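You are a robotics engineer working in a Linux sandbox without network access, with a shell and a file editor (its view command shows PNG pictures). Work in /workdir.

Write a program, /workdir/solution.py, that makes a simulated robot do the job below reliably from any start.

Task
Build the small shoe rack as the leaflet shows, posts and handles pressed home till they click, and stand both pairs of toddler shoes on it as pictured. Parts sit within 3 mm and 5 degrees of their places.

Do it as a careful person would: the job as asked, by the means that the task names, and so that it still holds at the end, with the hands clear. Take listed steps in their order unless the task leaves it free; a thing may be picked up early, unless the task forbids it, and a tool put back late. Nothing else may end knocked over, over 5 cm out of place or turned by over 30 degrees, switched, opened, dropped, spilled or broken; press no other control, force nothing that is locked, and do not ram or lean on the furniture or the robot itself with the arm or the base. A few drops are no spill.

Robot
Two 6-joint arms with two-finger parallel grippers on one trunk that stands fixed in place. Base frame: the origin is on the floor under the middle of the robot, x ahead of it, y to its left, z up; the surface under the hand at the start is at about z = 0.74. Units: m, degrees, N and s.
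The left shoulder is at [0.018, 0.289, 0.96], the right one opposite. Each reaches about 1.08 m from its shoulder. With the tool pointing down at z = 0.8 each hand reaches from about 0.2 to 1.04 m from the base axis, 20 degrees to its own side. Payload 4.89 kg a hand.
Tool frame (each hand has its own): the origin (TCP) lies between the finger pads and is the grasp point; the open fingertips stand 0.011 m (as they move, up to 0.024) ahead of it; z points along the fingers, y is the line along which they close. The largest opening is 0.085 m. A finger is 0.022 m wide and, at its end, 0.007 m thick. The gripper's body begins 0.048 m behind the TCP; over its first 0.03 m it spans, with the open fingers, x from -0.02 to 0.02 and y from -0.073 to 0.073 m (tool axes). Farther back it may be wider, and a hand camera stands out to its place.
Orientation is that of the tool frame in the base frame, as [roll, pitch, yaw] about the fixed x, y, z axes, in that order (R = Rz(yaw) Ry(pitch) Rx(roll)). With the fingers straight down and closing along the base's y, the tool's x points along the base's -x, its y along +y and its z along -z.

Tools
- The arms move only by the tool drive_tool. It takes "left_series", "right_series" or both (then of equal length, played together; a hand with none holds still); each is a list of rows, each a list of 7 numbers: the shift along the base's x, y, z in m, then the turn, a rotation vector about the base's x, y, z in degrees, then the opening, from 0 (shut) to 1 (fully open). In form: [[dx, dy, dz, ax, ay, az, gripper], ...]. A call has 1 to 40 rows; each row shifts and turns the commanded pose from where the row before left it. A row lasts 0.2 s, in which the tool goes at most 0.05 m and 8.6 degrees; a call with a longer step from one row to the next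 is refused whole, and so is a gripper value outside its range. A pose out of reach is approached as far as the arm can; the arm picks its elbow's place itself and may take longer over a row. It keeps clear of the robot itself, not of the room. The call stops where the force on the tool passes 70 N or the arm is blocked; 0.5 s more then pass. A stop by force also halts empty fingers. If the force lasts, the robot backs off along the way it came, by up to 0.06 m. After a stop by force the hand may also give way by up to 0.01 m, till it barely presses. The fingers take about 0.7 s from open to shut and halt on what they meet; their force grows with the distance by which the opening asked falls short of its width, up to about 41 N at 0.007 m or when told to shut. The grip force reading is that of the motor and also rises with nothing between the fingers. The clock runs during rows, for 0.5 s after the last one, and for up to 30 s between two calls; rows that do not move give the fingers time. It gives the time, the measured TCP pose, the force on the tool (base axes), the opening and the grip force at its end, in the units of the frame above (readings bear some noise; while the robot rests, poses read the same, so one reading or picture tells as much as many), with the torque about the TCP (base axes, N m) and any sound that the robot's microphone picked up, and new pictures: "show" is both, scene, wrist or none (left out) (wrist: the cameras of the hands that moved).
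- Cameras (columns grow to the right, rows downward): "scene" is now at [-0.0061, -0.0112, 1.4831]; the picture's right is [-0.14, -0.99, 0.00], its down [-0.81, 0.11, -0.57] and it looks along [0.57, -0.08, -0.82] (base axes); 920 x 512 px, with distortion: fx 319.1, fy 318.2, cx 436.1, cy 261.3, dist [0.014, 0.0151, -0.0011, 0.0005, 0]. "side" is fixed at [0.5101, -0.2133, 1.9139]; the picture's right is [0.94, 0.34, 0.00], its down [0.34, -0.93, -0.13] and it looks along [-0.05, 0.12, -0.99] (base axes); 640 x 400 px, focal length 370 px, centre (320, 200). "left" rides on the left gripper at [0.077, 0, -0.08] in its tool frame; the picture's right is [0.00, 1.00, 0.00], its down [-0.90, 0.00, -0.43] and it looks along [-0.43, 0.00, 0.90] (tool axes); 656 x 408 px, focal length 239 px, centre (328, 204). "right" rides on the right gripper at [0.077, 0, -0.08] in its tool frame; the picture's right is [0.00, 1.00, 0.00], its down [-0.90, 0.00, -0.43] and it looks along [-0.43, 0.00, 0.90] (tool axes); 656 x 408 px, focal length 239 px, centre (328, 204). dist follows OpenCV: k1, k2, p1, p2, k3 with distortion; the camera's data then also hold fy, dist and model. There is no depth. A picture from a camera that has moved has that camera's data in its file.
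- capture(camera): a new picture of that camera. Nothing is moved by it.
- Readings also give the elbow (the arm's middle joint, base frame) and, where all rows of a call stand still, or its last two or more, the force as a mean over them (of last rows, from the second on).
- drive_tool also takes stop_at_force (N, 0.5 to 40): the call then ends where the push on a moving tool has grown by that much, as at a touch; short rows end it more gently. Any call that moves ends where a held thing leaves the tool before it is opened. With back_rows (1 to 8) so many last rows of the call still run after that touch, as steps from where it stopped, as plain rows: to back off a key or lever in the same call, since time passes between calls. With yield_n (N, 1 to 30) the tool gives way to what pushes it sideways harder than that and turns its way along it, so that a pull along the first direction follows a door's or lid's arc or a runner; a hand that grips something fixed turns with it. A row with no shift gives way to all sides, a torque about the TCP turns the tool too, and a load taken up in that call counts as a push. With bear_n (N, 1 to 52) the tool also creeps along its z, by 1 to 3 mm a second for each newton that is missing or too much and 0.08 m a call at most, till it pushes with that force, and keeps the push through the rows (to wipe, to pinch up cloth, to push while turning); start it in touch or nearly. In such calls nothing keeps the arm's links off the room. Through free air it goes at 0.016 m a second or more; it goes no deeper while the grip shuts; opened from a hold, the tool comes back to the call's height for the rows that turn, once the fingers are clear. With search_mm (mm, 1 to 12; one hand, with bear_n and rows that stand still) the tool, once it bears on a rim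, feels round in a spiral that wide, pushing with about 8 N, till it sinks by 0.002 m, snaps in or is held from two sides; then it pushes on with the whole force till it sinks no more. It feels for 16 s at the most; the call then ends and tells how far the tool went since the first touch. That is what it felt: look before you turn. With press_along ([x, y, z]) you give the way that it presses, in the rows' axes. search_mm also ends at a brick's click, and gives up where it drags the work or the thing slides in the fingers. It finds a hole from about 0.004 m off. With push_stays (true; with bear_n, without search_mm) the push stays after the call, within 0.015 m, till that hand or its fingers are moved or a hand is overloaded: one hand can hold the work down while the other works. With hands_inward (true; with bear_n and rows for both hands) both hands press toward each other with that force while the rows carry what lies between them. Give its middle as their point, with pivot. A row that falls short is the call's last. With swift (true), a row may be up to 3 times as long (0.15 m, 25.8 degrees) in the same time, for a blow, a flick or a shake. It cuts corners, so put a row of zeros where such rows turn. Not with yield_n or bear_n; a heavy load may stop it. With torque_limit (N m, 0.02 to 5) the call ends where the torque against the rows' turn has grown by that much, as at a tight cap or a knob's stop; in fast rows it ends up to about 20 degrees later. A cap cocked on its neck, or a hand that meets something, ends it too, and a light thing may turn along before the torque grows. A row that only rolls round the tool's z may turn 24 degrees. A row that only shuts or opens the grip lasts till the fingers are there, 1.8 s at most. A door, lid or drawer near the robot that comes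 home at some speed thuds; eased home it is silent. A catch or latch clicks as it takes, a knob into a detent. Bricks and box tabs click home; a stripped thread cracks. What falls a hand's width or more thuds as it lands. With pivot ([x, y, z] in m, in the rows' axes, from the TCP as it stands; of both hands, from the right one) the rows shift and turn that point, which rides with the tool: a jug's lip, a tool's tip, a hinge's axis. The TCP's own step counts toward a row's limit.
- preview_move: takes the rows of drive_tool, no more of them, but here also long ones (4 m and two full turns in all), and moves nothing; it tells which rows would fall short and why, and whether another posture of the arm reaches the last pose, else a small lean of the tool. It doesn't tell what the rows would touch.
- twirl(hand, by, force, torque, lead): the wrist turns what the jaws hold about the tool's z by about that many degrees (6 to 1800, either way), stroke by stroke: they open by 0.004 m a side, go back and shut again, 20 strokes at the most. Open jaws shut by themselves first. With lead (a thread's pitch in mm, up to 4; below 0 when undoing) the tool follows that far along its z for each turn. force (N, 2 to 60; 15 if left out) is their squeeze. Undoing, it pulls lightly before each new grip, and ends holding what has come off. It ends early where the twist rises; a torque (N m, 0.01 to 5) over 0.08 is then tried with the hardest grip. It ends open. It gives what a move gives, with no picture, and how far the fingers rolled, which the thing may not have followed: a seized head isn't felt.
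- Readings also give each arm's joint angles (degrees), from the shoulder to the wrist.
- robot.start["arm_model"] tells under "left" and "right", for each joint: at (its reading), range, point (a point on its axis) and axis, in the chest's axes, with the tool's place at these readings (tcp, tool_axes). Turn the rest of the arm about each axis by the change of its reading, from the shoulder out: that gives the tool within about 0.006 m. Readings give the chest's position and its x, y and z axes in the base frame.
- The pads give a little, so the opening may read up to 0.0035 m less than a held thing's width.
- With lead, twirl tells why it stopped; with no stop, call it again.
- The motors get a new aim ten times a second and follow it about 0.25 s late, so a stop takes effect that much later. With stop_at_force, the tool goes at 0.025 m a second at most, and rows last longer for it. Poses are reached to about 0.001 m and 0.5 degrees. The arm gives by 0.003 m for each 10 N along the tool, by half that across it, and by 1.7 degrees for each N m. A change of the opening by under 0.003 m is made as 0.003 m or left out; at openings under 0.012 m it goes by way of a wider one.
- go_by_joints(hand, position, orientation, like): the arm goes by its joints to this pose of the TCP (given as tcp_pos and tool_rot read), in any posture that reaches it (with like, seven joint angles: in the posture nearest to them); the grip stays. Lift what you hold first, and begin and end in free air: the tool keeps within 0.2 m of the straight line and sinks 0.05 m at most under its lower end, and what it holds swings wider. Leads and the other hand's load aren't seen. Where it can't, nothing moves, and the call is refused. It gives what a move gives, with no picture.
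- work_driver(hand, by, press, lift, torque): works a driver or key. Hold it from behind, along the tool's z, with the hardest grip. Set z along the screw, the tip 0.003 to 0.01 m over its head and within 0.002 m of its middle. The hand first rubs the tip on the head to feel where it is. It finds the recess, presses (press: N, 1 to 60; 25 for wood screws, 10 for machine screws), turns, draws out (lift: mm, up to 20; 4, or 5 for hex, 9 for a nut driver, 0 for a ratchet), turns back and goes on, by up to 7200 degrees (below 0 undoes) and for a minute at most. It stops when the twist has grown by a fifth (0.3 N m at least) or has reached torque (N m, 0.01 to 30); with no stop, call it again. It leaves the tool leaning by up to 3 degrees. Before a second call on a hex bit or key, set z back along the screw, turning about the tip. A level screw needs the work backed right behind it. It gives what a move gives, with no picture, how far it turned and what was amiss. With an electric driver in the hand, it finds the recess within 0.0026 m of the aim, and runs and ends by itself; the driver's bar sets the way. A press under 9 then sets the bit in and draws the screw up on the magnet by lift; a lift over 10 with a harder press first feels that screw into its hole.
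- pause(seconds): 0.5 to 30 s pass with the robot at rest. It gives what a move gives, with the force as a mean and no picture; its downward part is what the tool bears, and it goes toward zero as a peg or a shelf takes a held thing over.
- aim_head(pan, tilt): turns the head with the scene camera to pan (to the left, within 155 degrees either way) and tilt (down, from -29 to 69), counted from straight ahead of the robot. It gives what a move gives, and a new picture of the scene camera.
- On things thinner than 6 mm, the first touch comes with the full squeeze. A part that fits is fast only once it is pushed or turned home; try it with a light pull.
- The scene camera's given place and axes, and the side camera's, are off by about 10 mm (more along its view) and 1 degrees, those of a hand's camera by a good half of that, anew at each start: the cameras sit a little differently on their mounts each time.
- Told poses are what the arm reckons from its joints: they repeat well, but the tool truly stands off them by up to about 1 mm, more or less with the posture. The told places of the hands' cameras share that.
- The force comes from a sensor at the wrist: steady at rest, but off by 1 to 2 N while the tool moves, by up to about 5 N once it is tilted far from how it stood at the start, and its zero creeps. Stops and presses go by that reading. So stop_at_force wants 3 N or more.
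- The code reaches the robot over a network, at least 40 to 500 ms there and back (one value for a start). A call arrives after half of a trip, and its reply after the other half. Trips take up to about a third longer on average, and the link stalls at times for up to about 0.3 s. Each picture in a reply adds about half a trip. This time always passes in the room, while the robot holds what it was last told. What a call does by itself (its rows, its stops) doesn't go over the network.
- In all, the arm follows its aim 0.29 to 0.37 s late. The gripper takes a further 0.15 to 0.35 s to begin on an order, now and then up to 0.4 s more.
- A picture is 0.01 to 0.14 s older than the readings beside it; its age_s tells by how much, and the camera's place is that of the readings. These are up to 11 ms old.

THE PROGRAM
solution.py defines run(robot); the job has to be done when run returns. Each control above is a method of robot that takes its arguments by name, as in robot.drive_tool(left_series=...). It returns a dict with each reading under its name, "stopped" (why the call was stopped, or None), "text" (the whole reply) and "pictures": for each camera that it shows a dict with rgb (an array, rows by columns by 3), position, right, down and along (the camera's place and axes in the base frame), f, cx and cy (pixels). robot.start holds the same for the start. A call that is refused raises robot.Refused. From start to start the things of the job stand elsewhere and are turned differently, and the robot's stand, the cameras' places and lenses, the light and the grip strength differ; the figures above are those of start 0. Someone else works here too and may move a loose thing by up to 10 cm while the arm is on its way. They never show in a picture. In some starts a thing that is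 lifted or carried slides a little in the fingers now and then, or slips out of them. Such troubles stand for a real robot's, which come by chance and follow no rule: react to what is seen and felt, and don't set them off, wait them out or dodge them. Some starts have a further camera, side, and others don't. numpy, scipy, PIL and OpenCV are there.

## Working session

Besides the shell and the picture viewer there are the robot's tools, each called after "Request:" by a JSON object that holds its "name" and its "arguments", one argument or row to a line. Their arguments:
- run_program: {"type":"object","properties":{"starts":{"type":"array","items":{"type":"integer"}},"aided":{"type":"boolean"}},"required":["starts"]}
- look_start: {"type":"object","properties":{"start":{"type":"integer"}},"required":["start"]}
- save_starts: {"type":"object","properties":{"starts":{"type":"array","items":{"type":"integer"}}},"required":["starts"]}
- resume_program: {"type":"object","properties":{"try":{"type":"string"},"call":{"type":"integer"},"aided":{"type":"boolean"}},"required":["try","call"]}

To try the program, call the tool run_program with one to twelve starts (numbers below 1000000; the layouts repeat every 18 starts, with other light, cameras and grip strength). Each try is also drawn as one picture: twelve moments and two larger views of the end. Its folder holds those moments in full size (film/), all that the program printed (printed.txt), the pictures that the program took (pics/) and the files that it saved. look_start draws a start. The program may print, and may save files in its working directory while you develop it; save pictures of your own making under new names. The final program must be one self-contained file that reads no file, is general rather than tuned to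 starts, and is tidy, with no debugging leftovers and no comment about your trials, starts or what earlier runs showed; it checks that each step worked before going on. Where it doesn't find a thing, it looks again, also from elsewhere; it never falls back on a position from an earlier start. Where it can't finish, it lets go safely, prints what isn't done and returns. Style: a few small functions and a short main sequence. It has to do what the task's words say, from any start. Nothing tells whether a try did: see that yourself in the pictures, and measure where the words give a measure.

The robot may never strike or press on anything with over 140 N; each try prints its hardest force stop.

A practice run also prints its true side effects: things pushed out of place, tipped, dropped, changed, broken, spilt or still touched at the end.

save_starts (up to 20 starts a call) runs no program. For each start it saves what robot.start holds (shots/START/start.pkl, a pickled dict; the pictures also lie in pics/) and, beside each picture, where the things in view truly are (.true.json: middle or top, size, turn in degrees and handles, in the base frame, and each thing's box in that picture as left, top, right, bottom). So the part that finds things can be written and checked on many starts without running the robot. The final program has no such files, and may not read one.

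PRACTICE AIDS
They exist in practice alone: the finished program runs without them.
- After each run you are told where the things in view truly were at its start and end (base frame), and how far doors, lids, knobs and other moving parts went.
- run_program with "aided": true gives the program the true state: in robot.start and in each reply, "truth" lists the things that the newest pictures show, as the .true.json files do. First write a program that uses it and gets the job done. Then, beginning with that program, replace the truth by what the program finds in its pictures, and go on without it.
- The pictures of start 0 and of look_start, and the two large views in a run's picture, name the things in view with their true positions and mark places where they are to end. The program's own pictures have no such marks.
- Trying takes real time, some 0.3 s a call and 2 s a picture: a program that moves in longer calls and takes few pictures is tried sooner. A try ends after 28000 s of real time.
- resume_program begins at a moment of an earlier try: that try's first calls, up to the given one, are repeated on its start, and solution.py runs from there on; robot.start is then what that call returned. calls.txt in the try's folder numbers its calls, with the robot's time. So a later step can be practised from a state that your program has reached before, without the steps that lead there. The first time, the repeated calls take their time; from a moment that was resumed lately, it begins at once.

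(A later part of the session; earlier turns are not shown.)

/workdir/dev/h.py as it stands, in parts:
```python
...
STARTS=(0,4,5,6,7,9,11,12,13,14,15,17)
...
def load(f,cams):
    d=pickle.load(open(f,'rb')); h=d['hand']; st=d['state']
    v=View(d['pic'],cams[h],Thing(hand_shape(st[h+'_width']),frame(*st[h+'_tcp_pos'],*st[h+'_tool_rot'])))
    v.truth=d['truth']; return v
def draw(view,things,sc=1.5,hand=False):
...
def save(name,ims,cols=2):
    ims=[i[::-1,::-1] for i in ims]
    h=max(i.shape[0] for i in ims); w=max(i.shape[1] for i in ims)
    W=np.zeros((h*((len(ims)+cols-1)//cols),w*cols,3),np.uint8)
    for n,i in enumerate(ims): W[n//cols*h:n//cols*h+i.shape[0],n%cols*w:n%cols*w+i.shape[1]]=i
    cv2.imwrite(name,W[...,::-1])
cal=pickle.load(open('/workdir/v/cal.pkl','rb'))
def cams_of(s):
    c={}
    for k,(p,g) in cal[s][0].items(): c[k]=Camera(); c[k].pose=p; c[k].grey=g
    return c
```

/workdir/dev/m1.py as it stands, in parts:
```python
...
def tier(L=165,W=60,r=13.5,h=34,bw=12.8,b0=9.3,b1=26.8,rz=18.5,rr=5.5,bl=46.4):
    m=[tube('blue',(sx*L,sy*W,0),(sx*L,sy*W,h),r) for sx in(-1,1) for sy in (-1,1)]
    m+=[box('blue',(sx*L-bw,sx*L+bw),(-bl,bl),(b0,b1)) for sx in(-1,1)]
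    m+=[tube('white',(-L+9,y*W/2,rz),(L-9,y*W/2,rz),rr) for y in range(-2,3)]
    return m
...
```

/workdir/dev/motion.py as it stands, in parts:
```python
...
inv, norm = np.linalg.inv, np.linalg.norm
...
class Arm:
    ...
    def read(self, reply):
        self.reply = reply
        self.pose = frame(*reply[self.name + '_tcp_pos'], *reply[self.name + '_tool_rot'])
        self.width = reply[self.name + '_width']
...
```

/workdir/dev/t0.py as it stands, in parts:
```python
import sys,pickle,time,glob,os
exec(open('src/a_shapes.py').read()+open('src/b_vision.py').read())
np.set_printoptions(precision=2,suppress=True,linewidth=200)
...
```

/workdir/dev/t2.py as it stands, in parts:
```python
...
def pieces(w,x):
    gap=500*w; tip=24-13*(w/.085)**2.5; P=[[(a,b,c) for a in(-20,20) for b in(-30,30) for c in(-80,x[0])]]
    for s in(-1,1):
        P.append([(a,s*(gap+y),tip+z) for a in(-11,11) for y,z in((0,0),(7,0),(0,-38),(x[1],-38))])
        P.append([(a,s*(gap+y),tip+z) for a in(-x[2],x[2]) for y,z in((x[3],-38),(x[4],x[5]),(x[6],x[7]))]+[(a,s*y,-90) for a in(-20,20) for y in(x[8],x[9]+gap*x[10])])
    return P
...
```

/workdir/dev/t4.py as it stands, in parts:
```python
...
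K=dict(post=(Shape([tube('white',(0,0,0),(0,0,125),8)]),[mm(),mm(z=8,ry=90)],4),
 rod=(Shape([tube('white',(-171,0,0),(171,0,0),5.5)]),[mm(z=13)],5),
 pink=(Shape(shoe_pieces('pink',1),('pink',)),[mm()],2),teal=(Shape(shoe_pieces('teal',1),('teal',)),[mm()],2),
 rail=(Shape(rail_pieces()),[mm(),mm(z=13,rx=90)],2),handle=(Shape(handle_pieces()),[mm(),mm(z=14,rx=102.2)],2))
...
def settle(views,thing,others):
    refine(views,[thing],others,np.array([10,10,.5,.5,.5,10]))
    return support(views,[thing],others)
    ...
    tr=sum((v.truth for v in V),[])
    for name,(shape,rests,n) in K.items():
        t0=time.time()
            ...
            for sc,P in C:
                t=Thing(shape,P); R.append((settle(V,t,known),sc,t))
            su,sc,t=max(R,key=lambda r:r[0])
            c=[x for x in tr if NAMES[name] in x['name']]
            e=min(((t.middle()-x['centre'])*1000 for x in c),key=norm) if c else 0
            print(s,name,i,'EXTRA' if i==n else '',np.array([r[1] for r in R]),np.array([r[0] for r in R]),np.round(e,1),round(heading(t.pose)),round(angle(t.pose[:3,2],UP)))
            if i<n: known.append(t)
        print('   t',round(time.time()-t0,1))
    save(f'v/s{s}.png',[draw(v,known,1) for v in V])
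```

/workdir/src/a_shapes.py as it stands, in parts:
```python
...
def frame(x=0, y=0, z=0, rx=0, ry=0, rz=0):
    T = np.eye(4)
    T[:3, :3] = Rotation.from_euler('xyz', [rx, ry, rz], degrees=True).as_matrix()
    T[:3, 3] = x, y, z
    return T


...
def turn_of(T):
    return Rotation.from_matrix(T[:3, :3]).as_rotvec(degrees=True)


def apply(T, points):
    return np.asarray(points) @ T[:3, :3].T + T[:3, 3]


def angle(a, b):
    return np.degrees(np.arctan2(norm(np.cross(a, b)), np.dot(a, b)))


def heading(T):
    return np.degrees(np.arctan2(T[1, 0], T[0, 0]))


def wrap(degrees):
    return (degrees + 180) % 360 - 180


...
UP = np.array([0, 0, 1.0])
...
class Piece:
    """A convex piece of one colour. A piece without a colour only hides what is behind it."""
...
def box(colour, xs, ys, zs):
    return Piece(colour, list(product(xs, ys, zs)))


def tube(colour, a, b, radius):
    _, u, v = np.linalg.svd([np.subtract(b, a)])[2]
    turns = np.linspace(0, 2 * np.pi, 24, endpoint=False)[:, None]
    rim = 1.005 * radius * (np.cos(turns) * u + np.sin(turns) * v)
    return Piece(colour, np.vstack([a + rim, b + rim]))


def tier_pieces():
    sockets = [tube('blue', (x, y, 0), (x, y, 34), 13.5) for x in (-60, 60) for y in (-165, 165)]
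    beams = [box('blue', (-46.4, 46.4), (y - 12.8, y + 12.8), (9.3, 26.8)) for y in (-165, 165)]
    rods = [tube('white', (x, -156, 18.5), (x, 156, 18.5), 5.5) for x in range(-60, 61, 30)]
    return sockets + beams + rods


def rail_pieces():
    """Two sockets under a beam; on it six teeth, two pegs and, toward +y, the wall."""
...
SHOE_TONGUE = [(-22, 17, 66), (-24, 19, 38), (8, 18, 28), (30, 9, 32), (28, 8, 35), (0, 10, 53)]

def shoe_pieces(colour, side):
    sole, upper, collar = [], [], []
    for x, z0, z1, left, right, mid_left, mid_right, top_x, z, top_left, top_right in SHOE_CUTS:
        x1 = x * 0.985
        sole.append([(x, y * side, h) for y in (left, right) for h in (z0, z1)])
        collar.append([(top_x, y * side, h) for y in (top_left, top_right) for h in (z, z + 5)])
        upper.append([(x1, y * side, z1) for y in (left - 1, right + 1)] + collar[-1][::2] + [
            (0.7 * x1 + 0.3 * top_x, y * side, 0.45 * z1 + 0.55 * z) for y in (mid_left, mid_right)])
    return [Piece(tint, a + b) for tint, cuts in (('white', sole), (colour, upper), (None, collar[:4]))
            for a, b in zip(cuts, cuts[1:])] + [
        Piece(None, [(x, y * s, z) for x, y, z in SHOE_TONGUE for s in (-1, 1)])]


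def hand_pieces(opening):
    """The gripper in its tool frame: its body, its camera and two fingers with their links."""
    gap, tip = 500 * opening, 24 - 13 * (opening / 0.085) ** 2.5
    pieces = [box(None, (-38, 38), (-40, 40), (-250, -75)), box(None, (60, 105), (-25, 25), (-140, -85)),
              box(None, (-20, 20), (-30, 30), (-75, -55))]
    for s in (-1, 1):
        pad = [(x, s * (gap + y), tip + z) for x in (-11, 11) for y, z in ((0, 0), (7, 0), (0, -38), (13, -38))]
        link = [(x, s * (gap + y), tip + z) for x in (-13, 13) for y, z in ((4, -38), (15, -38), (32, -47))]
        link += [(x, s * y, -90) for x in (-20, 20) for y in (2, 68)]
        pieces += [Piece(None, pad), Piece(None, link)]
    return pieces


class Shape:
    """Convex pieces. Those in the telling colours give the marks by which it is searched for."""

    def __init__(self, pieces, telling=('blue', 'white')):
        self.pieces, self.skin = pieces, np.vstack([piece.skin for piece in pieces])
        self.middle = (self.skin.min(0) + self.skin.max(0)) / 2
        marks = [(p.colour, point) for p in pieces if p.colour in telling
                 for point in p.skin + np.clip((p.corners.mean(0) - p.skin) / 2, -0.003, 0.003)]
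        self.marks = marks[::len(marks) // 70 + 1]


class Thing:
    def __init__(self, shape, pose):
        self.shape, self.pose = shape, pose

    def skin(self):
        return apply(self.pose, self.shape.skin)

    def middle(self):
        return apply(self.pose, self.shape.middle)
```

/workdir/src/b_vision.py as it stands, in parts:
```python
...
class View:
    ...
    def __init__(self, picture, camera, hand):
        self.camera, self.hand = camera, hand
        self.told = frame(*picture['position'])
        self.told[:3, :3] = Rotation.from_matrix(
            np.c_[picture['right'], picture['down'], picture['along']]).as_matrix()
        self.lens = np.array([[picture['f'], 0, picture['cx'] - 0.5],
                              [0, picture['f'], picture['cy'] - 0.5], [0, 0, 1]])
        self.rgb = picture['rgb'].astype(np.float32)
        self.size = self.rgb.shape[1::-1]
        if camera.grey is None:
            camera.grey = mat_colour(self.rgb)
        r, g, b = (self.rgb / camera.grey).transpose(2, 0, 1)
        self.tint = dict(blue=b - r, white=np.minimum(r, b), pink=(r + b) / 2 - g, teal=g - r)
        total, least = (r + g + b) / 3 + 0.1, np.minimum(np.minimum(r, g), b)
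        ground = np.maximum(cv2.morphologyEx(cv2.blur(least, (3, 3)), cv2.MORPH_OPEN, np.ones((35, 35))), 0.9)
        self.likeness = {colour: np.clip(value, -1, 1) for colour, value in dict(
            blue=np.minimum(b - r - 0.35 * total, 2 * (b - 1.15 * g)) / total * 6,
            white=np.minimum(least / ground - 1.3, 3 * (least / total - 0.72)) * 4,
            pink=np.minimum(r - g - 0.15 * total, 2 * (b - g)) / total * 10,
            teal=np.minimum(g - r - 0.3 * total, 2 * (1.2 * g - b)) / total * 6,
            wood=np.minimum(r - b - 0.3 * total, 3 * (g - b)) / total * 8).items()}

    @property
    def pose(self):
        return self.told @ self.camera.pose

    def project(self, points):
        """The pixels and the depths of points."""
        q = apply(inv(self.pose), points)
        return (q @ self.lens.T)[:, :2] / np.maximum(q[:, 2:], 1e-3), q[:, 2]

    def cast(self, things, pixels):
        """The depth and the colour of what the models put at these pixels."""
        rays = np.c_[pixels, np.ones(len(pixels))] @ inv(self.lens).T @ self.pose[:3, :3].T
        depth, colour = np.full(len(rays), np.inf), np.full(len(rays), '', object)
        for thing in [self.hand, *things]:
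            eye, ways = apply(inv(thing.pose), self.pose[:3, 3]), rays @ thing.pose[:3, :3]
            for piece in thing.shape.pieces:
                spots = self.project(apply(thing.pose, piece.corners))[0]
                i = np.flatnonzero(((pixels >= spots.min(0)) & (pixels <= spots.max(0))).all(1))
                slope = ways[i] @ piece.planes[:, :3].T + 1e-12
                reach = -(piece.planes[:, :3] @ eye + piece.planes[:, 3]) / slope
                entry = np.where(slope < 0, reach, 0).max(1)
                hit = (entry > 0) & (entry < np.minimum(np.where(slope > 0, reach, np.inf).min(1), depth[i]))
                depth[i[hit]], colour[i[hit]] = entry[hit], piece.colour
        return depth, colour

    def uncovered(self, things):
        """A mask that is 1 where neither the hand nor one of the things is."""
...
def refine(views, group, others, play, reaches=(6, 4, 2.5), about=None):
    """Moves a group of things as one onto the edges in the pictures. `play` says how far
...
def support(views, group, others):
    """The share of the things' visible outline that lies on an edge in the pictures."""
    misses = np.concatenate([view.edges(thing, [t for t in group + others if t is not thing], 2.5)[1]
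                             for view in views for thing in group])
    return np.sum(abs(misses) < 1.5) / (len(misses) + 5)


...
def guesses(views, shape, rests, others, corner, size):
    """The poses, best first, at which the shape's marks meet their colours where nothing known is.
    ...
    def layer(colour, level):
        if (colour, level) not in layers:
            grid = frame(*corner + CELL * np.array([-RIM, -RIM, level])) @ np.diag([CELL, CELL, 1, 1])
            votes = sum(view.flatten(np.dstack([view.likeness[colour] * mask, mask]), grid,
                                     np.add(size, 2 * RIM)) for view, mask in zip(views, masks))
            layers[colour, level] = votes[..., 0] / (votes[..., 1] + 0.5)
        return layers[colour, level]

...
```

```bash
cd /workdir && python3 - <<'E'
s=open('src/b_vision.py').read()
s=s.replace('''            wood=np.minimum(r - b - 0.3 * total, 3 * (g - b)) / total * 8).items()}
''','''            wood=np.minimum(r - b - 0.3 * total, 3 * (g - b)) / total * 8).items()}
        for colour in ('pink', 'teal'):
            self.likeness[colour] = cv2.morphologyEx(
                cv2.medianBlur(self.likeness[colour], 3), cv2.MORPH_CLOSE, np.ones((19, 19)))
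''')
s=s.replace("layers[colour, level] = votes[..., 0] / (votes[..., 1] + 0.5)","layers[colour, level] = (votes[..., 0] - 0.15) / (votes[..., 1] + 0.5)")
s=s.replace('''        depth, colour = np.full(len(rays), np.inf), np.full(len(rays), '', object)
        for thing in [self.hand, *things]:
            eye, ways = apply(inv(thing.pose), self.pose[:3, 3]), rays @ thing.pose[:3, :3]
            for piece in thing.shape.pieces:
                spots = self.project(apply(thing.pose, piece.corners))[0]
                i = np.flatnonzero(((pixels >= spots.min(0)) & (pixels <= spots.max(0))).all(1))
''','''        depth, colour = np.full(len(rays), np.inf), np.full(len(rays), '', object)

        def within(corners):
            spots = self.project(apply(thing.pose, corners))[0]
            return np.flatnonzero(((pixels >= spots.min(0)) & (pixels <= spots.max(0))).all(1))

        for thing in [self.hand, *things]:
            eye, ways = apply(inv(thing.pose), self.pose[:3, 3]), rays @ thing.pose[:3, :3]
            for piece in thing.shape.pieces if len(within(thing.shape.bounds)) else []:
                i = within(piece.corners)
''')
s+='''

def filling(views, thing, others):
    """How well the thing's marks meet their colours where nothing known is, from -1 to 1."""
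    colours, marks = zip(*thing.shape.marks)
    votes, voters = -0.15, 0.5
    for view in views:
        pixels = view.project(apply(thing.pose, marks))[0].round().astype(int)
        u, v = np.clip(pixels, 0, np.subtract(view.size, 1)).T
        weight = view.uncovered(others)[v, u] * (pixels == np.c_[u, v]).all(1)
        votes = votes + weight * [view.likeness[c][j, i] for c, i, j in zip(colours, u, v)]
        voters = voters + weight
    return np.mean(votes / voters)
'''
open('src/b_vision.py','w').write(s)
s=open('src/a_shapes.py').read()
s=s.replace('''        self.middle = (self.skin.min(0) + self.skin.max(0)) / 2
''','''        self.bounds = np.array(list(product(*zip(self.skin.min(0) - 0.001, self.skin.max(0) + 0.001))))
        self.middle = self.bounds.mean(0)
''')
open('src/a_shapes.py','w').write(s)
s=open('dev/t4.py').read()
s=s.replace("for name,(shape,rests,n) in K.items():","for name in 'rod rail handle pink teal post'.split():\n        shape,rests,n=K[name]")
s=s.replace("R.append((settle(V,t,known),sc,t))","R.append((settle(V,t,known),filling(V,t,known),t))").replace("key=lambda r:r[0])\n","key=lambda r:r[0]+r[1]/2)\n")
s=s.replace("print(s,name,i,'EXTRA' if i==n else '',np.array([r[1] for r in R]),np.array([r[0] for r in R]),np.round(e,1),round(heading(t.pose)),round(angle(t.pose[:3,2],UP)))",
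"""b=min(c,key=lambda x:norm(t.middle()-x['centre'])) if c else None
            dy=round(wrap(heading(t.pose)-b['yaw']+(90 if name=='rail' else 0))) if name in('rail','pink','teal') else ''
            print(f"{su:.2f}/{sc:.2f}",(f"e{norm(e[:2]):.1f} {dy}" if c else round(angle(t.pose[:3,2],UP))) if i<n else 'X',f"T{b['tilt']}" if c and i<n and b['tilt'] else '',end='| ')""")
s=s.replace("print('   t',round(time.time()-t0,1))","print(s,name,round(time.time()-t0,1))")
open('dev/t4.py','w').write(s)
E
(OMP_NUM_THREADS=1 python3 dev/t4.py 0 4 5 6 7 9 > v/1.txt &  OMP_NUM_THREADS=1 python3 dev/t4.py 11 12 13 14 15 17 > v/2.txt; wait); cat v/1.txt v/2.txt | awk '{print $(NF-1), $0}' | sort -s -k1,1 | cut -d' ' -f2-
```

```text
0.93/0.84 102 | 0.92/0.75 102 | 0.17/0.21 X | 0 handle 2.0
0.96/0.75 0 | 0.81/0.78 102 | 0.28/0.12 X | 4 handle 1.7
0.93/0.76 0 | 0.92/0.76 0 | 0.37/0.39 X | 5 handle 1.7
0.94/0.71 0 | 0.86/0.70 0 | 0.29/0.18 X | 6 handle 1.6
0.97/0.76 0 | 0.87/0.71 102 | 0.28/0.28 X | 7 handle 1.4
0.93/0.84 102 | 0.85/0.73 0 | 0.44/0.30 X | 9 handle 1.4
0.94/0.76 0 | 0.90/0.74 0 | 0.28/0.45 X | 11 handle 1.9
0.97/0.75 0 | 0.93/0.74 0 | 0.22/0.18 X | 12 handle 1.7
0.95/0.70 0 | 0.88/0.72 0 | 0.28/0.29 X | 13 handle 1.8
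0.93/0.77 0 | 0.91/0.78 0 | 0.14/0.30 X | 14 handle 1.6
0.96/0.75 0 | 0.88/0.71 0 | 0.20/0.09 X | 15 handle 1.5
0.94/0.75 0 | 0.88/0.71 0 | 0.30/0.19 X | 17 handle 1.4
0.78/0.19 e0.9 0 | 0.61/-0.01 e2.3 1 | 0.78/-0.30 X | 0 pink 2.1
0.77/0.28 e2.4 0 | 0.61/0.15 e3.8 2 | 0.78/-0.30 X | 4 pink 2.2
0.77/0.25 e2.0 0 | 0.31/-0.06 e44.3 -174 | 0.77/-0.30 X | 5 pink 2.3
0.84/0.05 e1.5 0 | 0.42/-0.06 e3.5 -3 T12| 0.82/-0.30 X | 6 pink 2.1
0.76/0.26 e1.2 0 | 0.49/-0.04 e2.0 -1 | 0.76/-0.30 X | 7 pink 2.0
0.62/0.12 e7.0 3 T15| 0.48/-0.07 e3.8 -171 | 0.65/-0.33 X | 9 pink 1.8
0.78/0.24 e1.4 0 | 0.48/-0.01 e6.1 -167 | 0.78/-0.30 X | 11 pink 2.0
0.74/0.32 e1.9 0 | 0.41/-0.08 e35.5 160 T14| 0.73/-0.30 X | 12 pink 2.4
0.30/0.28 e51.4 -100 | 0.41/-0.09 e18.2 13 T12| 0.30/-0.21 X | 13 pink 2.6
0.79/0.18 e2.2 1 | 0.42/-0.08 e3.8 -3 T13| 0.78/-0.30 X | 14 pink 2.0
0.77/0.26 e1.9 0 | 0.57/0.05 e3.6 4 | 0.77/-0.30 X | 15 pink 2.1
0.70/0.16 e2.8 1 | 0.39/-0.12 e5.9 0 T12| 0.70/-0.30 X | 17 pink 1.8
0.85/0.80 e1.1  | 0.81/0.60 e0.5  | 0.78/0.54 e0.6  | 0.83/0.52 e0.4  | 0.21/0.54 X | 0 post 2.3
0.82/0.78 e1.5  | 0.77/0.76 e1.1  | 0.74/0.72 e0.7  | 0.83/0.54 e0.6  | 0.27/0.39 X | 4 post 2.6
0.81/0.77 e0.9  | 0.85/0.73 e0.1  | 0.77/0.68 e0.6  | 0.84/0.64 e0.8  | 0.21/0.48 X | 5 post 2.4
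0.82/0.53 e0.6  | 0.83/0.58 e0.4  | 0.76/0.48 e0.6  | 0.84/0.35 e0.7  | 0.29/0.33 X | 6 post 2.3
0.79/0.73 e1.0  | 0.74/0.67 e0.8  | 0.78/0.59 e1.2  | 0.81/0.54 e0.8  | 0.33/0.55 X | 7 post 2.1
0.84/0.78 e0.8  | 0.81/0.79 e0.6  | 0.78/0.73 e0.2  | 0.83/0.67 e0.5  | 0.25/0.50 X | 9 post 2.1
0.86/0.83 e0.2  | 0.88/0.75 e0.3  | 0.78/0.75 e0.0  | 0.82/0.72 e0.3  | 0.63/0.75 X | 11 post 2.3
0.76/0.83 e0.3  | 0.71/0.70 e0.4  | 0.82/0.66 e2.0  | 0.77/0.64 e0.8  | 0.23/0.49 X | 12 post 2.5
0.73/0.66 e1.5  | 0.71/0.64 e1.1  | 0.77/0.48 e0.3  | 0.72/0.46 e1.3  | 0.32/0.53 X | 13 post 2.4
0.82/0.84 e1.2  | 0.82/0.77 e0.3  | 0.77/0.64 e0.8  | 0.87/0.59 e0.4  | 0.27/0.44 X | 14 post 2.2
0.79/0.80 e1.6  | 0.85/0.63 e1.5  | 0.77/0.70 e1.2  | 0.82/0.56 e1.0  | 0.23/0.44 X | 15 post 2.1
0.71/0.74 e1.6  | 0.67/0.73 e0.7  | 0.67/0.61 e1.7  | 0.67/0.59 e2.7  | 0.29/0.41 X | 17 post 2.1
0.97/0.87 e0.5 0 | 0.88/0.64 e0.2 0 | 0.22/0.17 X | 0 rail 1.9
0.97/0.84 e1.2 0 | 0.95/0.86 e1.1 1 | 0.29/0.16 X | 4 rail 1.6
0.96/0.87 e0.5 0 | 0.95/0.88 e0.9 0 | 0.26/-0.11 X | 5 rail 1.6
0.92/0.86 e0.3 0 | 0.91/0.74 e0.4 0 | 0.30/-0.06 X | 6 rail 1.4
0.96/0.85 e0.6 0 | 0.91/0.76 e0.8 0 | 0.25/-0.00 X | 7 rail 1.4
0.96/0.87 e1.1 0 | 0.93/0.77 e0.9 0 | 0.26/0.00 X | 9 rail 1.3
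0.95/0.87 e0.1 0 | 0.93/0.78 e0.2 0 | 0.25/0.02 X | 11 rail 1.9
0.96/0.86 e0.5 0 | 0.89/0.69 e0.5 0 | 0.24/-0.07 X | 12 rail 1.5
0.97/0.83 e1.0 0 | 0.84/0.60 e0.8 0 | 0.26/-0.15 X | 13 rail 1.6
0.95/0.88 e0.5 0 | 0.93/0.76 e0.9 0 | 0.25/-0.01 X | 14 rail 1.3
0.93/0.88 e0.5 0 | 0.91/0.78 e0.6 0 | 0.32/-0.06 X | 15 rail 1.4
0.93/0.88 e2.1 0 | 0.83/0.85 e2.6 0 | 0.18/-0.18 X | 17 rail 1.3
0.96/0.87 e0.6  | 0.97/0.85 e1.0  | 0.97/0.86 e0.9  | 0.97/0.87 e0.5  | 0.91/0.88 e0.5  | 0.28/0.25 X | 0 rod 2.1
0.98/0.87 e1.0  | 0.98/0.88 e0.7  | 0.97/0.88 e0.9  | 0.97/0.87 e0.8  | 0.98/0.87 e0.7  | 0.34/0.30 X | 4 rod 1.6
0.98/0.87 e1.7  | 0.98/0.88 e1.4  | 0.98/0.87 e1.7  | 0.97/0.87 e1.6  | 0.96/0.87 e2.1  | 0.24/0.29 X | 5 rod 1.7
0.98/0.88 e1.1  | 0.97/0.86 e1.1  | 0.97/0.86 e1.1  | 0.98/0.86 e1.2  | 0.97/0.86 e1.0  | 0.26/0.24 X | 6 rod 1.5
0.97/0.87 e1.5  | 0.96/0.87 e1.0  | 0.96/0.86 e1.2  | 0.96/0.85 e1.3  | 0.96/0.84 e1.0  | 0.28/0.40 X | 7 rod 1.5
0.99/0.88 e1.0  | 0.97/0.87 e1.3  | 0.98/0.87 e1.3  | 0.97/0.87 e1.2  | 0.97/0.87 e1.3  | 0.22/0.29 X | 9 rod 1.3
0.98/0.88 e0.3  | 0.97/0.87 e0.2  | 0.97/0.87 e0.3  | 0.98/0.87 e0.2  | 0.97/0.86 e0.3  | 0.56/0.66 X | 11 rod 2.0
0.98/0.88 e0.6  | 0.98/0.87 e0.6  | 0.98/0.87 e0.9  | 0.98/0.88 e0.7  | 0.98/0.87 e0.9  | 0.19/0.28 X | 12 rod 1.5
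0.98/0.88 e0.2  | 0.97/0.84 e0.5  | 0.95/0.86 e0.4  | 0.95/0.85 e0.4  | 0.96/0.83 e0.3  | 0.21/0.28 X | 13 rod 1.7
0.97/0.88 e0.7  | 0.97/0.88 e1.1  | 0.96/0.87 e1.1  | 0.96/0.87 e1.7  | 0.96/0.88 e1.3  | 0.15/0.43 X | 14 rod 1.4
0.98/0.88 e1.1  | 0.97/0.87 e1.0  | 0.97/0.87 e1.0  | 0.96/0.88 e1.0  | 0.96/0.86 e1.0  | 0.25/0.32 X | 15 rod 1.4
0.98/0.88 e0.8  | 0.98/0.87 e1.2  | 0.97/0.87 e0.9  | 0.97/0.87 e0.9  | 0.97/0.86 e1.0  | 0.20/0.32 X | 17 rod 1.3
0.65/-0.13 e0.6 3 | 0.35/-0.05 e14.6 -17 T14| 0.61/-0.30 X | 0 teal 2.3
0.61/-0.08 e2.4 2 | 0.38/0.10 e59.2 -150 | 0.20/-0.28 X | 4 teal 2.8
0.92/-0.10 e1.1 0 | 0.60/-0.10 e1.4 4 | 0.92/-0.30 X | 5 teal 2.8
0.86/0.03 e1.5 -1 | 0.61/-0.13 e1.2 3 | 0.88/-0.30 X | 6 teal 2.3
0.88/-0.14 e2.0 0 | 0.59/-0.14 e2.0 4 | 0.88/-0.30 X | 7 teal 2.2
0.88/0.01 e1.0 0 | 0.35/-0.01 e35.3 61 | 0.88/-0.30 X | 9 teal 2.3
0.86/-0.05 e1.9 0 | 0.61/-0.01 e1.4 5 | 0.86/-0.30 X | 11 teal 2.4
0.53/-0.03 e3.3 2 | 0.40/-0.05 e17.4 21 T10| 0.40/-0.31 X | 12 teal 2.5
0.80/-0.14 e1.9 0 | 0.24/-0.15 e14.9 -13 | 0.56/-0.39 X | 13 teal 2.6
0.88/-0.19 e2.0 0 | 0.54/-0.09 e0.7 3 | 0.32/-0.30 X | 14 teal 2.4
0.65/-0.05 e1.5 4 | 0.40/-0.05 e14.8 21 T12| 0.58/-0.30 X | 15 teal 2.1
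0.82/-0.08 e3.9 -2 | 0.59/-0.09 e5.1 6 | 0.80/-0.30 X | 17 teal 2.2
```

```bash
cd /workdir && cat > dev/t5.py <<'E'
exec(open('dev/h.py').read())
ims=[]
for s,n in ((0,'left_s1'),(13,'left_s1'),(5,'left_s0'),(11,'right_s1')):
    v=load(f'runs/009_start{s}/{n}.pkl',cams_of(s))
    a=v.rgb.astype(np.uint8); b=np.clip((v.likeness['pink'][...,None]+1)/2*(255,80,160)+(v.likeness['teal'][...,None]+1)/2*(0,200,160)+((v.likeness['white'][...,None]+1)/2*255 if s==11 else 0),0,255).astype(np.uint8)
    for t in v.truth:
        if 'shoe' in t['name']:
            c='pink' if 'pink' in t['name'] else 'teal'; sh=Shape(shoe_pieces(c,1 if 'left' in t['name'] else -1),(c,))
            for q in v.project(apply(frame(*t['centre'][:2],.752,rz=t['yaw']),[m for _,m in sh.marks]))[0]: cv2.circle(b,tuple(q.round().astype(int).tolist()),1,(255,255,0),-1)
    ims+=[a,b]
save('v/a.png',ims)
E
python3 dev/t5.py
```

```text
(no output)
```

View /workdir/v/a.png

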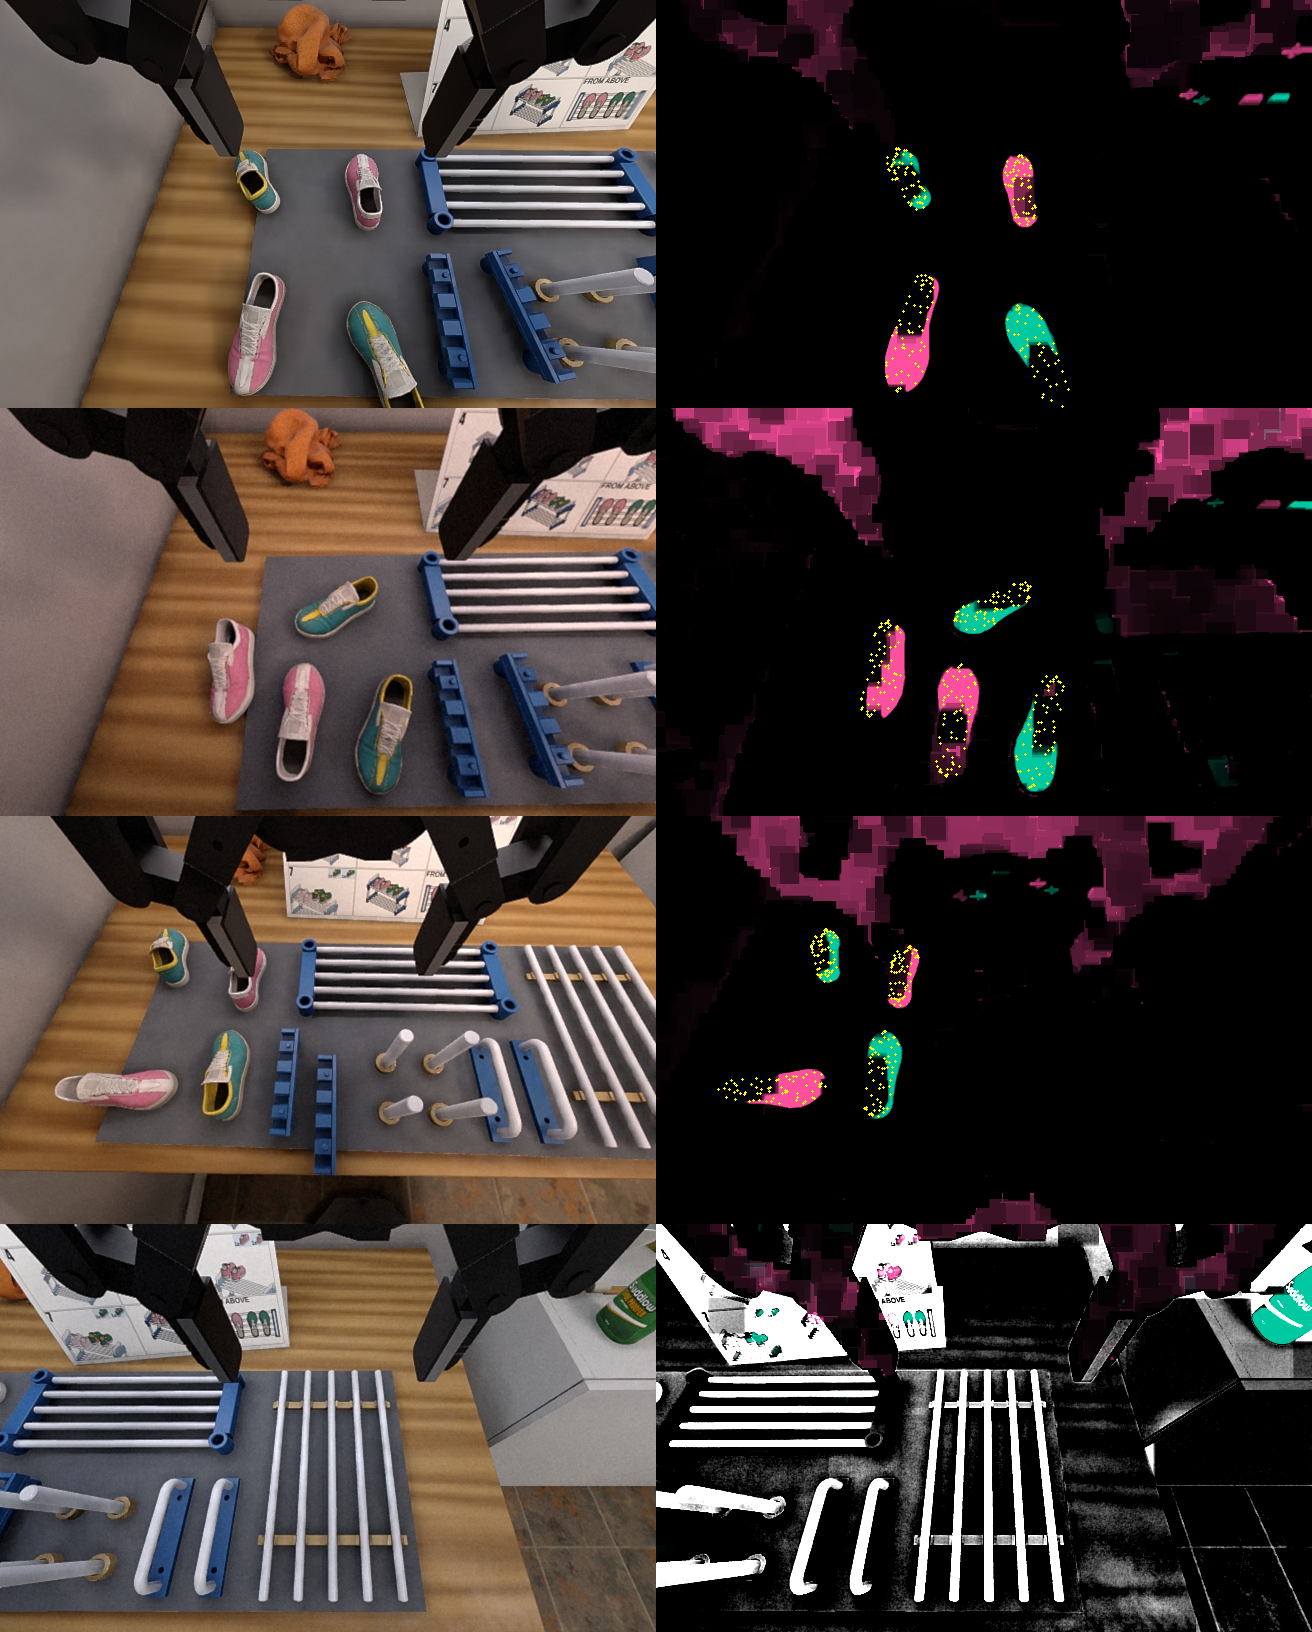

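```bash
cd /workdir && python3 - <<'E'
s=open('src/a_shapes.py').read()
a=s.index('class Shape'); b=s.index('class Thing')
s=s[:a]+'''class Shape:
    """Convex pieces. Coloured points within the telling ones are the marks by which it is found."""

    def __init__(self, pieces, telling=None):
        self.pieces, self.skin = pieces, np.vstack([piece.skin for piece in pieces])
        self.bounds = np.array(list(product(*zip(self.skin.min(0) - 0.001, self.skin.max(0) + 0.001))))
        self.middle = self.bounds.mean(0)
        marks = [(p.colour, point) for p in telling or pieces
                 for point in p.skin + np.clip((p.corners.mean(0) - p.skin) / 2, -0.003, 0.003)]
        self.marks = marks[::len(marks) // 70 + 1]


'''+s[b:]
s=s.replace('''def shoe_pieces(colour, side):''','''def shoe_shape(colour, side):''')
a=s.index('    return [Piece(tint'); b=s.index('def hand_pieces')
s=s[:a]+'''    pieces = [Piece(tint, a + b) for tint, cuts in (('white', sole), (colour, upper), (None, collar[:4]))
              for a, b in zip(cuts, cuts[1:])]
    tongue = Piece(None, [(x, y * s, z) for x, y, z in SHOE_TONGUE for s in (-1, 1)])
    return Shape(pieces + [tongue], [box(colour, (12, 56), (-20, 20), (16, 26)),
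                                     box(colour, (-62, 0), (-18, 18), (20, 24)),
                                     box('white', (-18, 2), (-10, 10), (52, 58))])


'''+s[b:]
open('src/a_shapes.py','w').write(s)
E
cat > dev/t6.py <<'E'
exec(open('dev/h.py').read())
SH={(c,s):shoe_shape(c,s) for c in('pink','teal') for s in(1,-1)}
T=Shape(tier_pieces())
for s in map(int,sys.argv[1:]):
    cams=cams_of(s); tier=Thing(T,cal[s][1]); known=[tier]
    V=[load(f'runs/009_start{s}/{h}_{n}.pkl',cams) for h in cams for n in ('o s0 s1' if h=='left' else 'o').split()]
    tr=V[2].truth
    for name in ('pink','teal'):
        t0=time.time(); shape=SH[name,1]
        for i in range(2):
            G=guesses(V,shape,[np.eye(4)],known,tier.pose[:3,3]+(-.34,-.6,0),(115,305)); C=[]
            for sc,P in G:
                if all(norm(apply(P,shape.middle)-apply(Q,shape.middle))>.012 or norm(turn_of(P@inv(Q)))>15 for _,Q in C): C.append((sc,P))
                if len(C)==4: break
            R=[]
            for (sc,P),side in product(C,(1,-1)):
                t=Thing(SH[name,side],P); refine(V,[t],known,np.array([10,10,3,5,5,10]),(10,8,6,4,3,2.5))
                R.append((support(V,[t],known),filling(V,t,known),t,side))
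            su,sc,t,side=max(R,key=lambda r:r[0]+r[1]/2)
            b=min([x for x in tr if name in x['name']],key=lambda x:norm(t.middle()-x['centre']))
            other=max(r[0] for r in R if r[3]!=side)
            print(s,name,np.array([r[0] for r in R]),f"{su:.2f}/{sc:.2f} other {other:.2f}",'ok' if (side==1)==('left' in b['name']) else 'WRONG',((t.middle()-b['centre'])*1000).round(1),round(wrap(heading(t.pose)-b['yaw'])),round(angle(t.pose[:3,2],UP)),b['tilt'])
            known.append(t)
    save(f'v/s{s}.png',[draw(v,known,2) for v in V[1:3]],1)
E
(OMP_NUM_THREADS=1 python3 dev/t6.py 0 4 5 6 7 9 > v/1.txt &  OMP_NUM_THREADS=1 python3 dev/t6.py 11 12 13 14 15 17 > v/2.txt; wait); cat v/1.txt v/2.txt
```

```text
0 pink [0.62 0.86 0.81 0.63 0.34 0.39 0.64 0.87] 0.87/0.42 other 0.81 ok [ 1.  -0.3  1.5] 0 1 0
0 pink [0.81 0.63 0.34 0.39 0.81 0.63 0.38 0.4 ] 0.81/0.36 other 0.63 ok [-0.3 -0.5  1.8] 0 1 0
0 teal [0.37 0.37 0.39 0.4  0.63 0.92 0.6  0.93] 0.93/0.04 other 0.63 ok [-1.1  0.5  1.6] 0 3 0
0 teal [0.37 0.37 0.91 0.75 0.32 0.35 0.42 0.33] 0.91/0.06 other 0.75 ok [-0.3 -3.3  3.3] 0 9 14
4 pink [0.34 0.53 0.77 0.66 0.53 0.7  0.77 0.67] 0.77/0.43 other 0.70 ok [-1.6 -0.2  1.4] 1 1 0
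4 pink [0.53 0.7  0.51 0.35 0.54 0.71 0.52 0.69] 0.71/0.33 other 0.54 ok [-1.1  1.3  4.9] 0 6 0
4 teal [0.9  0.75 0.66 0.85 0.46 0.52 0.9  0.72] 0.90/0.27 other 0.85 ok [-1.6  0.3  2.4] 0 2 0
4 teal [0.66 0.85 0.62 0.85 0.3  0.32 0.43 0.36] 0.85/0.28 other 0.66 ok [-1.2 -0.9  3. ] 0 3 0
5 pink [0.39 0.52 0.8  0.65 0.8  0.62 0.39 0.38] 0.80/0.39 other 0.65 ok [-1.7  1.   2.6] 0 1 0
5 pink [0.59 0.89 0.5  0.89 0.4  0.39 0.37 0.34] 0.89/0.23 other 0.59 ok [-0.5  3.8  4.5] 0 7 0
5 teal [0.47 0.54 0.41 0.39 0.62 0.76 0.65 0.77] 0.76/0.00 other 0.65 ok [-0.6  1.5  4.8] 0 3 0
5 teal [0.47 0.54 0.38 0.54 0.93 0.75 0.93 0.76] 0.93/-0.04 other 0.76 ok [-0.8 -0.5  2.6] 0 1 0
6 pink [0.91 0.62 0.92 0.63 0.3  0.32 0.34 0.34] 0.92/0.37 other 0.63 ok [ 2.9 -0.3  2.7] 0 3 0
6 pink [0.29 0.35 0.7  0.86 0.32 0.36 0.71 0.86] 0.86/0.12 other 0.71 ok [-0.1 -0.9  1.8] 0 12 12
6 teal [0.87 0.75 0.47 0.48 0.39 0.37 0.88 0.82] 0.88/0.40 other 0.82 ok [-0.7 -1.1  1.8] -1 2 0
6 teal [0.34 0.37 0.64 0.82 0.63 0.82 0.32 0.31] 0.82/-0.04 other 0.64 ok [-0.1  1.3  5.1] -1 4 0
7 pink [0.79 0.64 0.37 0.46 0.79 0.62 0.58 0.81] 0.79/0.43 other 0.81 ok [-0.9  0.6  2.3] 0 1 0
7 pink [0.58 0.81 0.27 0.27 0.57 0.81 0.26 0.29] 0.81/0.39 other 0.58 ok [0.3 2.4 1.8] 1 4 0
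7 teal [0.52 0.6  0.64 0.84 0.34 0.34 0.65 0.82] 0.84/-0.05 other 0.65 ok [-0.3  0.7  5.3] -1 5 0
7 teal [0.52 0.6  0.89 0.81 0.88 0.79 0.56 0.59] 0.89/-0.04 other 0.81 ok [-0.2  0.1  0.4] 0 0 0
9 pink [0.61 0.56 0.47 0.53 0.66 0.68 0.61 0.56] 0.68/0.34 other 0.66 ok [0.9 1.3 2.5] 4 2 0
9 pink [0.61 0.56 0.47 0.53 0.61 0.56 0.46 0.56] 0.61/0.48 other 0.56 ok [-4.5 -5.3  7.8] 1 2 15
9 teal [0.9  0.65 0.89 0.61 0.35 0.36 0.9  0.63] 0.90/0.30 other 0.65 ok [-0.8  0.5  2.2] 0 0 0
9 teal [0.31 0.35 0.59 0.85 0.59 0.65 0.33 0.33] 0.85/0.01 other 0.59 ok [-0.2  1.5  5.2] 0 3 0
11 pink [0.68 0.85 0.38 0.43 0.81 0.64 0.65 0.85] 0.85/0.44 other 0.81 ok [ 0.3 -0.7  1.1] 1 1 0
11 pink [0.38 0.43 0.81 0.64 0.8  0.65 0.39 0.41] 0.81/0.37 other 0.65 ok [-1.3  0.1  2. ] 0 0 0
11 teal [0.39 0.42 0.33 0.33 0.67 0.84 0.84 0.67] 0.84/0.08 other 0.84 ok [-0.6 -0.1  2.2] 0 1 0
11 teal [0.39 0.42 0.84 0.67 0.83 0.7  0.42 0.42] 0.84/0.03 other 0.70 ok [-1.6 -0.9  2. ] 0 1 0
12 pink [0.38 0.44 0.74 0.66 0.76 0.64 0.34 0.41] 0.76/0.44 other 0.66 ok [-1.   0.6  3.5] 0 0 0
12 pink [0.25 0.25 0.68 0.81 0.39 0.27 0.68 0.82] 0.82/0.25 other 0.68 ok [-0.7 -2.5  2.9] 1 13 14
12 teal [0.63 0.75 0.46 0.43 0.87 0.86 0.65 0.78] 0.87/0.31 other 0.86 ok [-2.7 -2.7  4.5] -1 9 10
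12 teal [0.63 0.75 0.65 0.78 0.28 0.33 0.3  0.28] 0.78/0.16 other 0.65 ok [-1.2  1.   6.4] 1 6 0
13 pink [0.56 0.74 0.81 0.57 0.4  0.36 0.54 0.74] 0.81/0.45 other 0.74 ok [-1.5 -5.1  5.3] 0 4 12
13 pink [0.56 0.74 0.4  0.36 0.54 0.74 0.56 0.73] 0.74/0.23 other 0.56 ok [-1.9  1.9  6.3] -2 5 0
13 teal [0.81 0.7  0.48 0.79 0.82 0.69 0.27 0.26] 0.82/0.14 other 0.79 ok [-0.9 -0.9  5.6] 1 3 0
13 teal [0.48 0.79 0.48 0.79 0.29 0.28 0.26 0.25] 0.79/0.12 other 0.48 ok [-1.4 -0.8  5.1] 1 4 0
14 pink [0.39 0.41 0.81 0.62 0.79 0.65 0.36 0.39] 0.81/0.33 other 0.65 ok [-1.7 -0.5  2. ] 1 1 0
14 pink [0.27 0.38 0.65 0.87 0.44 0.33 0.68 0.87] 0.87/0.13 other 0.68 ok [-0.2 -1.7  1.5] 1 11 13
14 teal [0.87 0.82 0.59 0.78 0.46 0.32 0.56 0.77] 0.87/0.14 other 0.82 ok [ 0.5 -0.5  3.2] 0 2 0
14 teal [0.59 0.78 0.46 0.32 0.56 0.77 0.61 0.77] 0.78/0.18 other 0.61 ok [0.2 0.6 5.1] 1 3 0
15 pink [0.36 0.38 0.78 0.63 0.63 0.84 0.57 0.56] 0.78/0.38 other 0.84 ok [-1.3 -0.1  1.7] 0 1 0
15 pink [0.63 0.84 0.57 0.56 0.58 0.83 0.34 0.35] 0.84/0.20 other 0.63 ok [-0.4 -1.3  0.8] 0 1 0
15 teal [0.37 0.43 0.33 0.34 0.62 0.79 0.93 0.89] 0.93/0.38 other 0.89 ok [-2.5 -2.7  2.8] 0 11 12
15 teal [0.33 0.34 0.62 0.79 0.6  0.79 0.31 0.35] 0.79/0.04 other 0.62 ok [ 0.6 -0.1  3.9] -1 3 0
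17 pink [0.46 0.52 0.71 0.66 0.71 0.67 0.39 0.47] 0.71/0.34 other 0.67 ok [-2.4 -0.8  1.7] 1 2 0
17 pink [0.6  0.73 0.3  0.36 0.26 0.33 0.63 0.74] 0.74/0.13 other 0.63 ok [-2.  -5.7  5.2] 0 10 12
17 teal [0.84 0.77 0.51 0.5  0.84 0.78 0.43 0.39] 0.84/0.38 other 0.78 ok [-2.2 -3.4  2.2] -1 2 0
17 teal [0.44 0.37 0.61 0.76 0.69 0.68 0.3  0.32] 0.68/0.10 other 0.69 ok [-0.6 -4.6  3.2] 5 3 0
```

```bash
cd /workdir && cat > dev/t7.py <<'E'
exec(open('dev/h.py').read())
POST=Shape([tube('white',(0,0,0),(0,0,125),8)]); RAIL=Shape(rail_pieces()); T=Shape(tier_pieces())
E={}
def note(k,v): E.setdefault(k,[]).append(v)
for s in STARTS:
    cams=cams_of(s); dz=cal[s][1][2,3]-.75
    def things(v):
        out=[]
        for t in v.truth:
            c=np.array(t['centre'])+(0,0,dz)
            if t['name']=='bottom tier': sh,P=T,frame(rz=t['yaw']+90)
            elif t['name']=='rack post' and t['tilt']<3: sh,P=POST,np.eye(4); c[2]+=.0005
            elif t['name']=='end rail' and t['tilt']<3: sh,P=RAIL,frame(rz=t['yaw']-90)
            else: continue
            P[:3,3]=c-apply(P,sh.middle); out.append(Thing(sh,P))
        return out
    for n in [f'post{i}' for i in range(4)]+['rail0','rail1']:
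        for k in 'acd':
            f=f'runs/009_start{s}/{n}_{k}.pkl'
            if not os.path.exists(f): continue
            v=load(f,cams); th=things(v); sh=POST if 'post' in n else RAIL
            c=[t for t in th if t.shape is sh]
            if not c: continue
            t=min(c,key=lambda t:norm((t.middle()-v.hand.pose[:3,3]-(0.02*(k=='a'),0,0))[:2])); m=t.middle(); o=[x for x in th if x is not t]; P0=t.pose.copy()
            if k=='c':
                if norm((m-v.hand.pose[:3,3])[:2])>.01: continue
                d=refine([v],[t],o,np.array([4,.3,3,.3,3,.3]),about=v.hand.pose)
                note(n[:4]+' inhand',np.r_[(t.pose[:3,3]-P0[:3,3])*1000+(0,0,dz*1000),d[4],support([v],[t],o)])
            else:
                refine([v],[t],o,np.array([10,10,.01,.01,.01,10])); note(n[:4]+k,np.r_[(t.middle()-m)*1000,0,support([v],[t],o)])
            if k!='a':
                t=[t for t in th if t.shape is T][0]; m=t.middle(); P0=t.pose.copy(); o=[x for x in th if x is not t]
                refine([v],[t],o,np.array([10,10,.01,.01,.01,10])); note('tier '+n[:4]+k,np.r_[(t.middle()-m)*1000,wrap(heading(t.pose)-heading(P0)),support([v],[t],o)])
                refine([v],[t],o,np.array([10,10,10,.01,.01,10])); note('tier freez '+n[:4]+k,np.r_[(t.middle()-m)*1000+(0,0,dz*1000),0,support([v],[t],o)])
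for k,v in E.items(): v=np.array(v); print(f'{k:20}',len(v),'mean',v.mean(0),'sd',v.std(0),'max',abs(v).max(0)[:4],'minsup',v[:,4].min().round(2))
E
python3 dev/t7.py
```

```text
posta                48 mean [-1.91 -0.31  0.    0.    0.72] sd [1.19 0.81 0.   0.   0.04] max [4.49 2.24 0.   0.  ] minsup 0.62
post inhand          47 mean [-0.4  -0.13  1.72 -0.01  0.65] sd [0.69 0.28 0.86 0.47 0.16] max [2.25 0.68 3.59 0.96] minsup 0.15
tier postc           47 mean [ 0.08 -0.12 -0.   -0.01  0.97] sd [0.66 0.69 0.   0.22 0.02] max [1.61 1.84 0.   0.35] minsup 0.89
tier freez postc     47 mean [ 0.15 -0.2   1.51  0.    0.97] sd [0.68 0.61 0.71 0.   0.02] max [1.85 1.4  3.39 0.  ] minsup 0.89
postd                47 mean [-0.95 -0.39  0.    0.    0.74] sd [0.62 0.71 0.   0.   0.2 ] max [2.33 2.23 0.   0.  ] minsup 0.0
tier postd           47 mean [-0.02 -0.19 -0.    0.01  0.98] sd [0.63 0.6  0.   0.2  0.01] max [1.35 1.35 0.   0.32] minsup 0.94
tier freez postd     47 mean [ 0.04 -0.25  1.49  0.    0.98] sd [0.65 0.59 0.66 0.   0.01] max [1.4  1.38 2.95 0.  ] minsup 0.95
raila                24 mean [ 0.14 -0.08 -0.    0.    0.93] sd [0.49 0.7  0.   0.   0.03] max [1.18 2.08 0.   0.  ] minsup 0.83
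rail inhand          23 mean [ 0.5   0.15  0.86 -0.1   0.83] sd [0.87 0.32 1.85 1.4  0.11] max [2.61 0.64 8.66 5.3 ] minsup 0.47
tier railc           23 mean [ 0.12 -0.08 -0.    0.01  0.96] sd [0.52 0.7  0.   0.17 0.04] max [1.1  1.98 0.   0.26] minsup 0.8
tier freez railc     23 mean [ 0.14 -0.01  1.61  0.    0.96] sd [0.51 0.7  0.6  0.   0.03] max [1.04 1.94 2.82 0.  ] minsup 0.81
raild                23 mean [-0.12 -0.06 -0.    0.    0.88] sd [0.65 0.95 0.   0.   0.2 ] max [1.27 2.43 0.   0.  ] minsup 0.0
tier raild           23 mean [-0.07 -0.27  0.    0.02  0.96] sd [0.68 0.77 0.   0.17 0.04] max [1.3  1.69 0.   0.26] minsup 0.89
tier freez raild     23 mean [-0.1  -0.12  1.88  0.    0.96] sd [0.67 0.87 0.65 0.   0.03] max [1.37 2.06 3.24 0.  ] minsup 0.89
```

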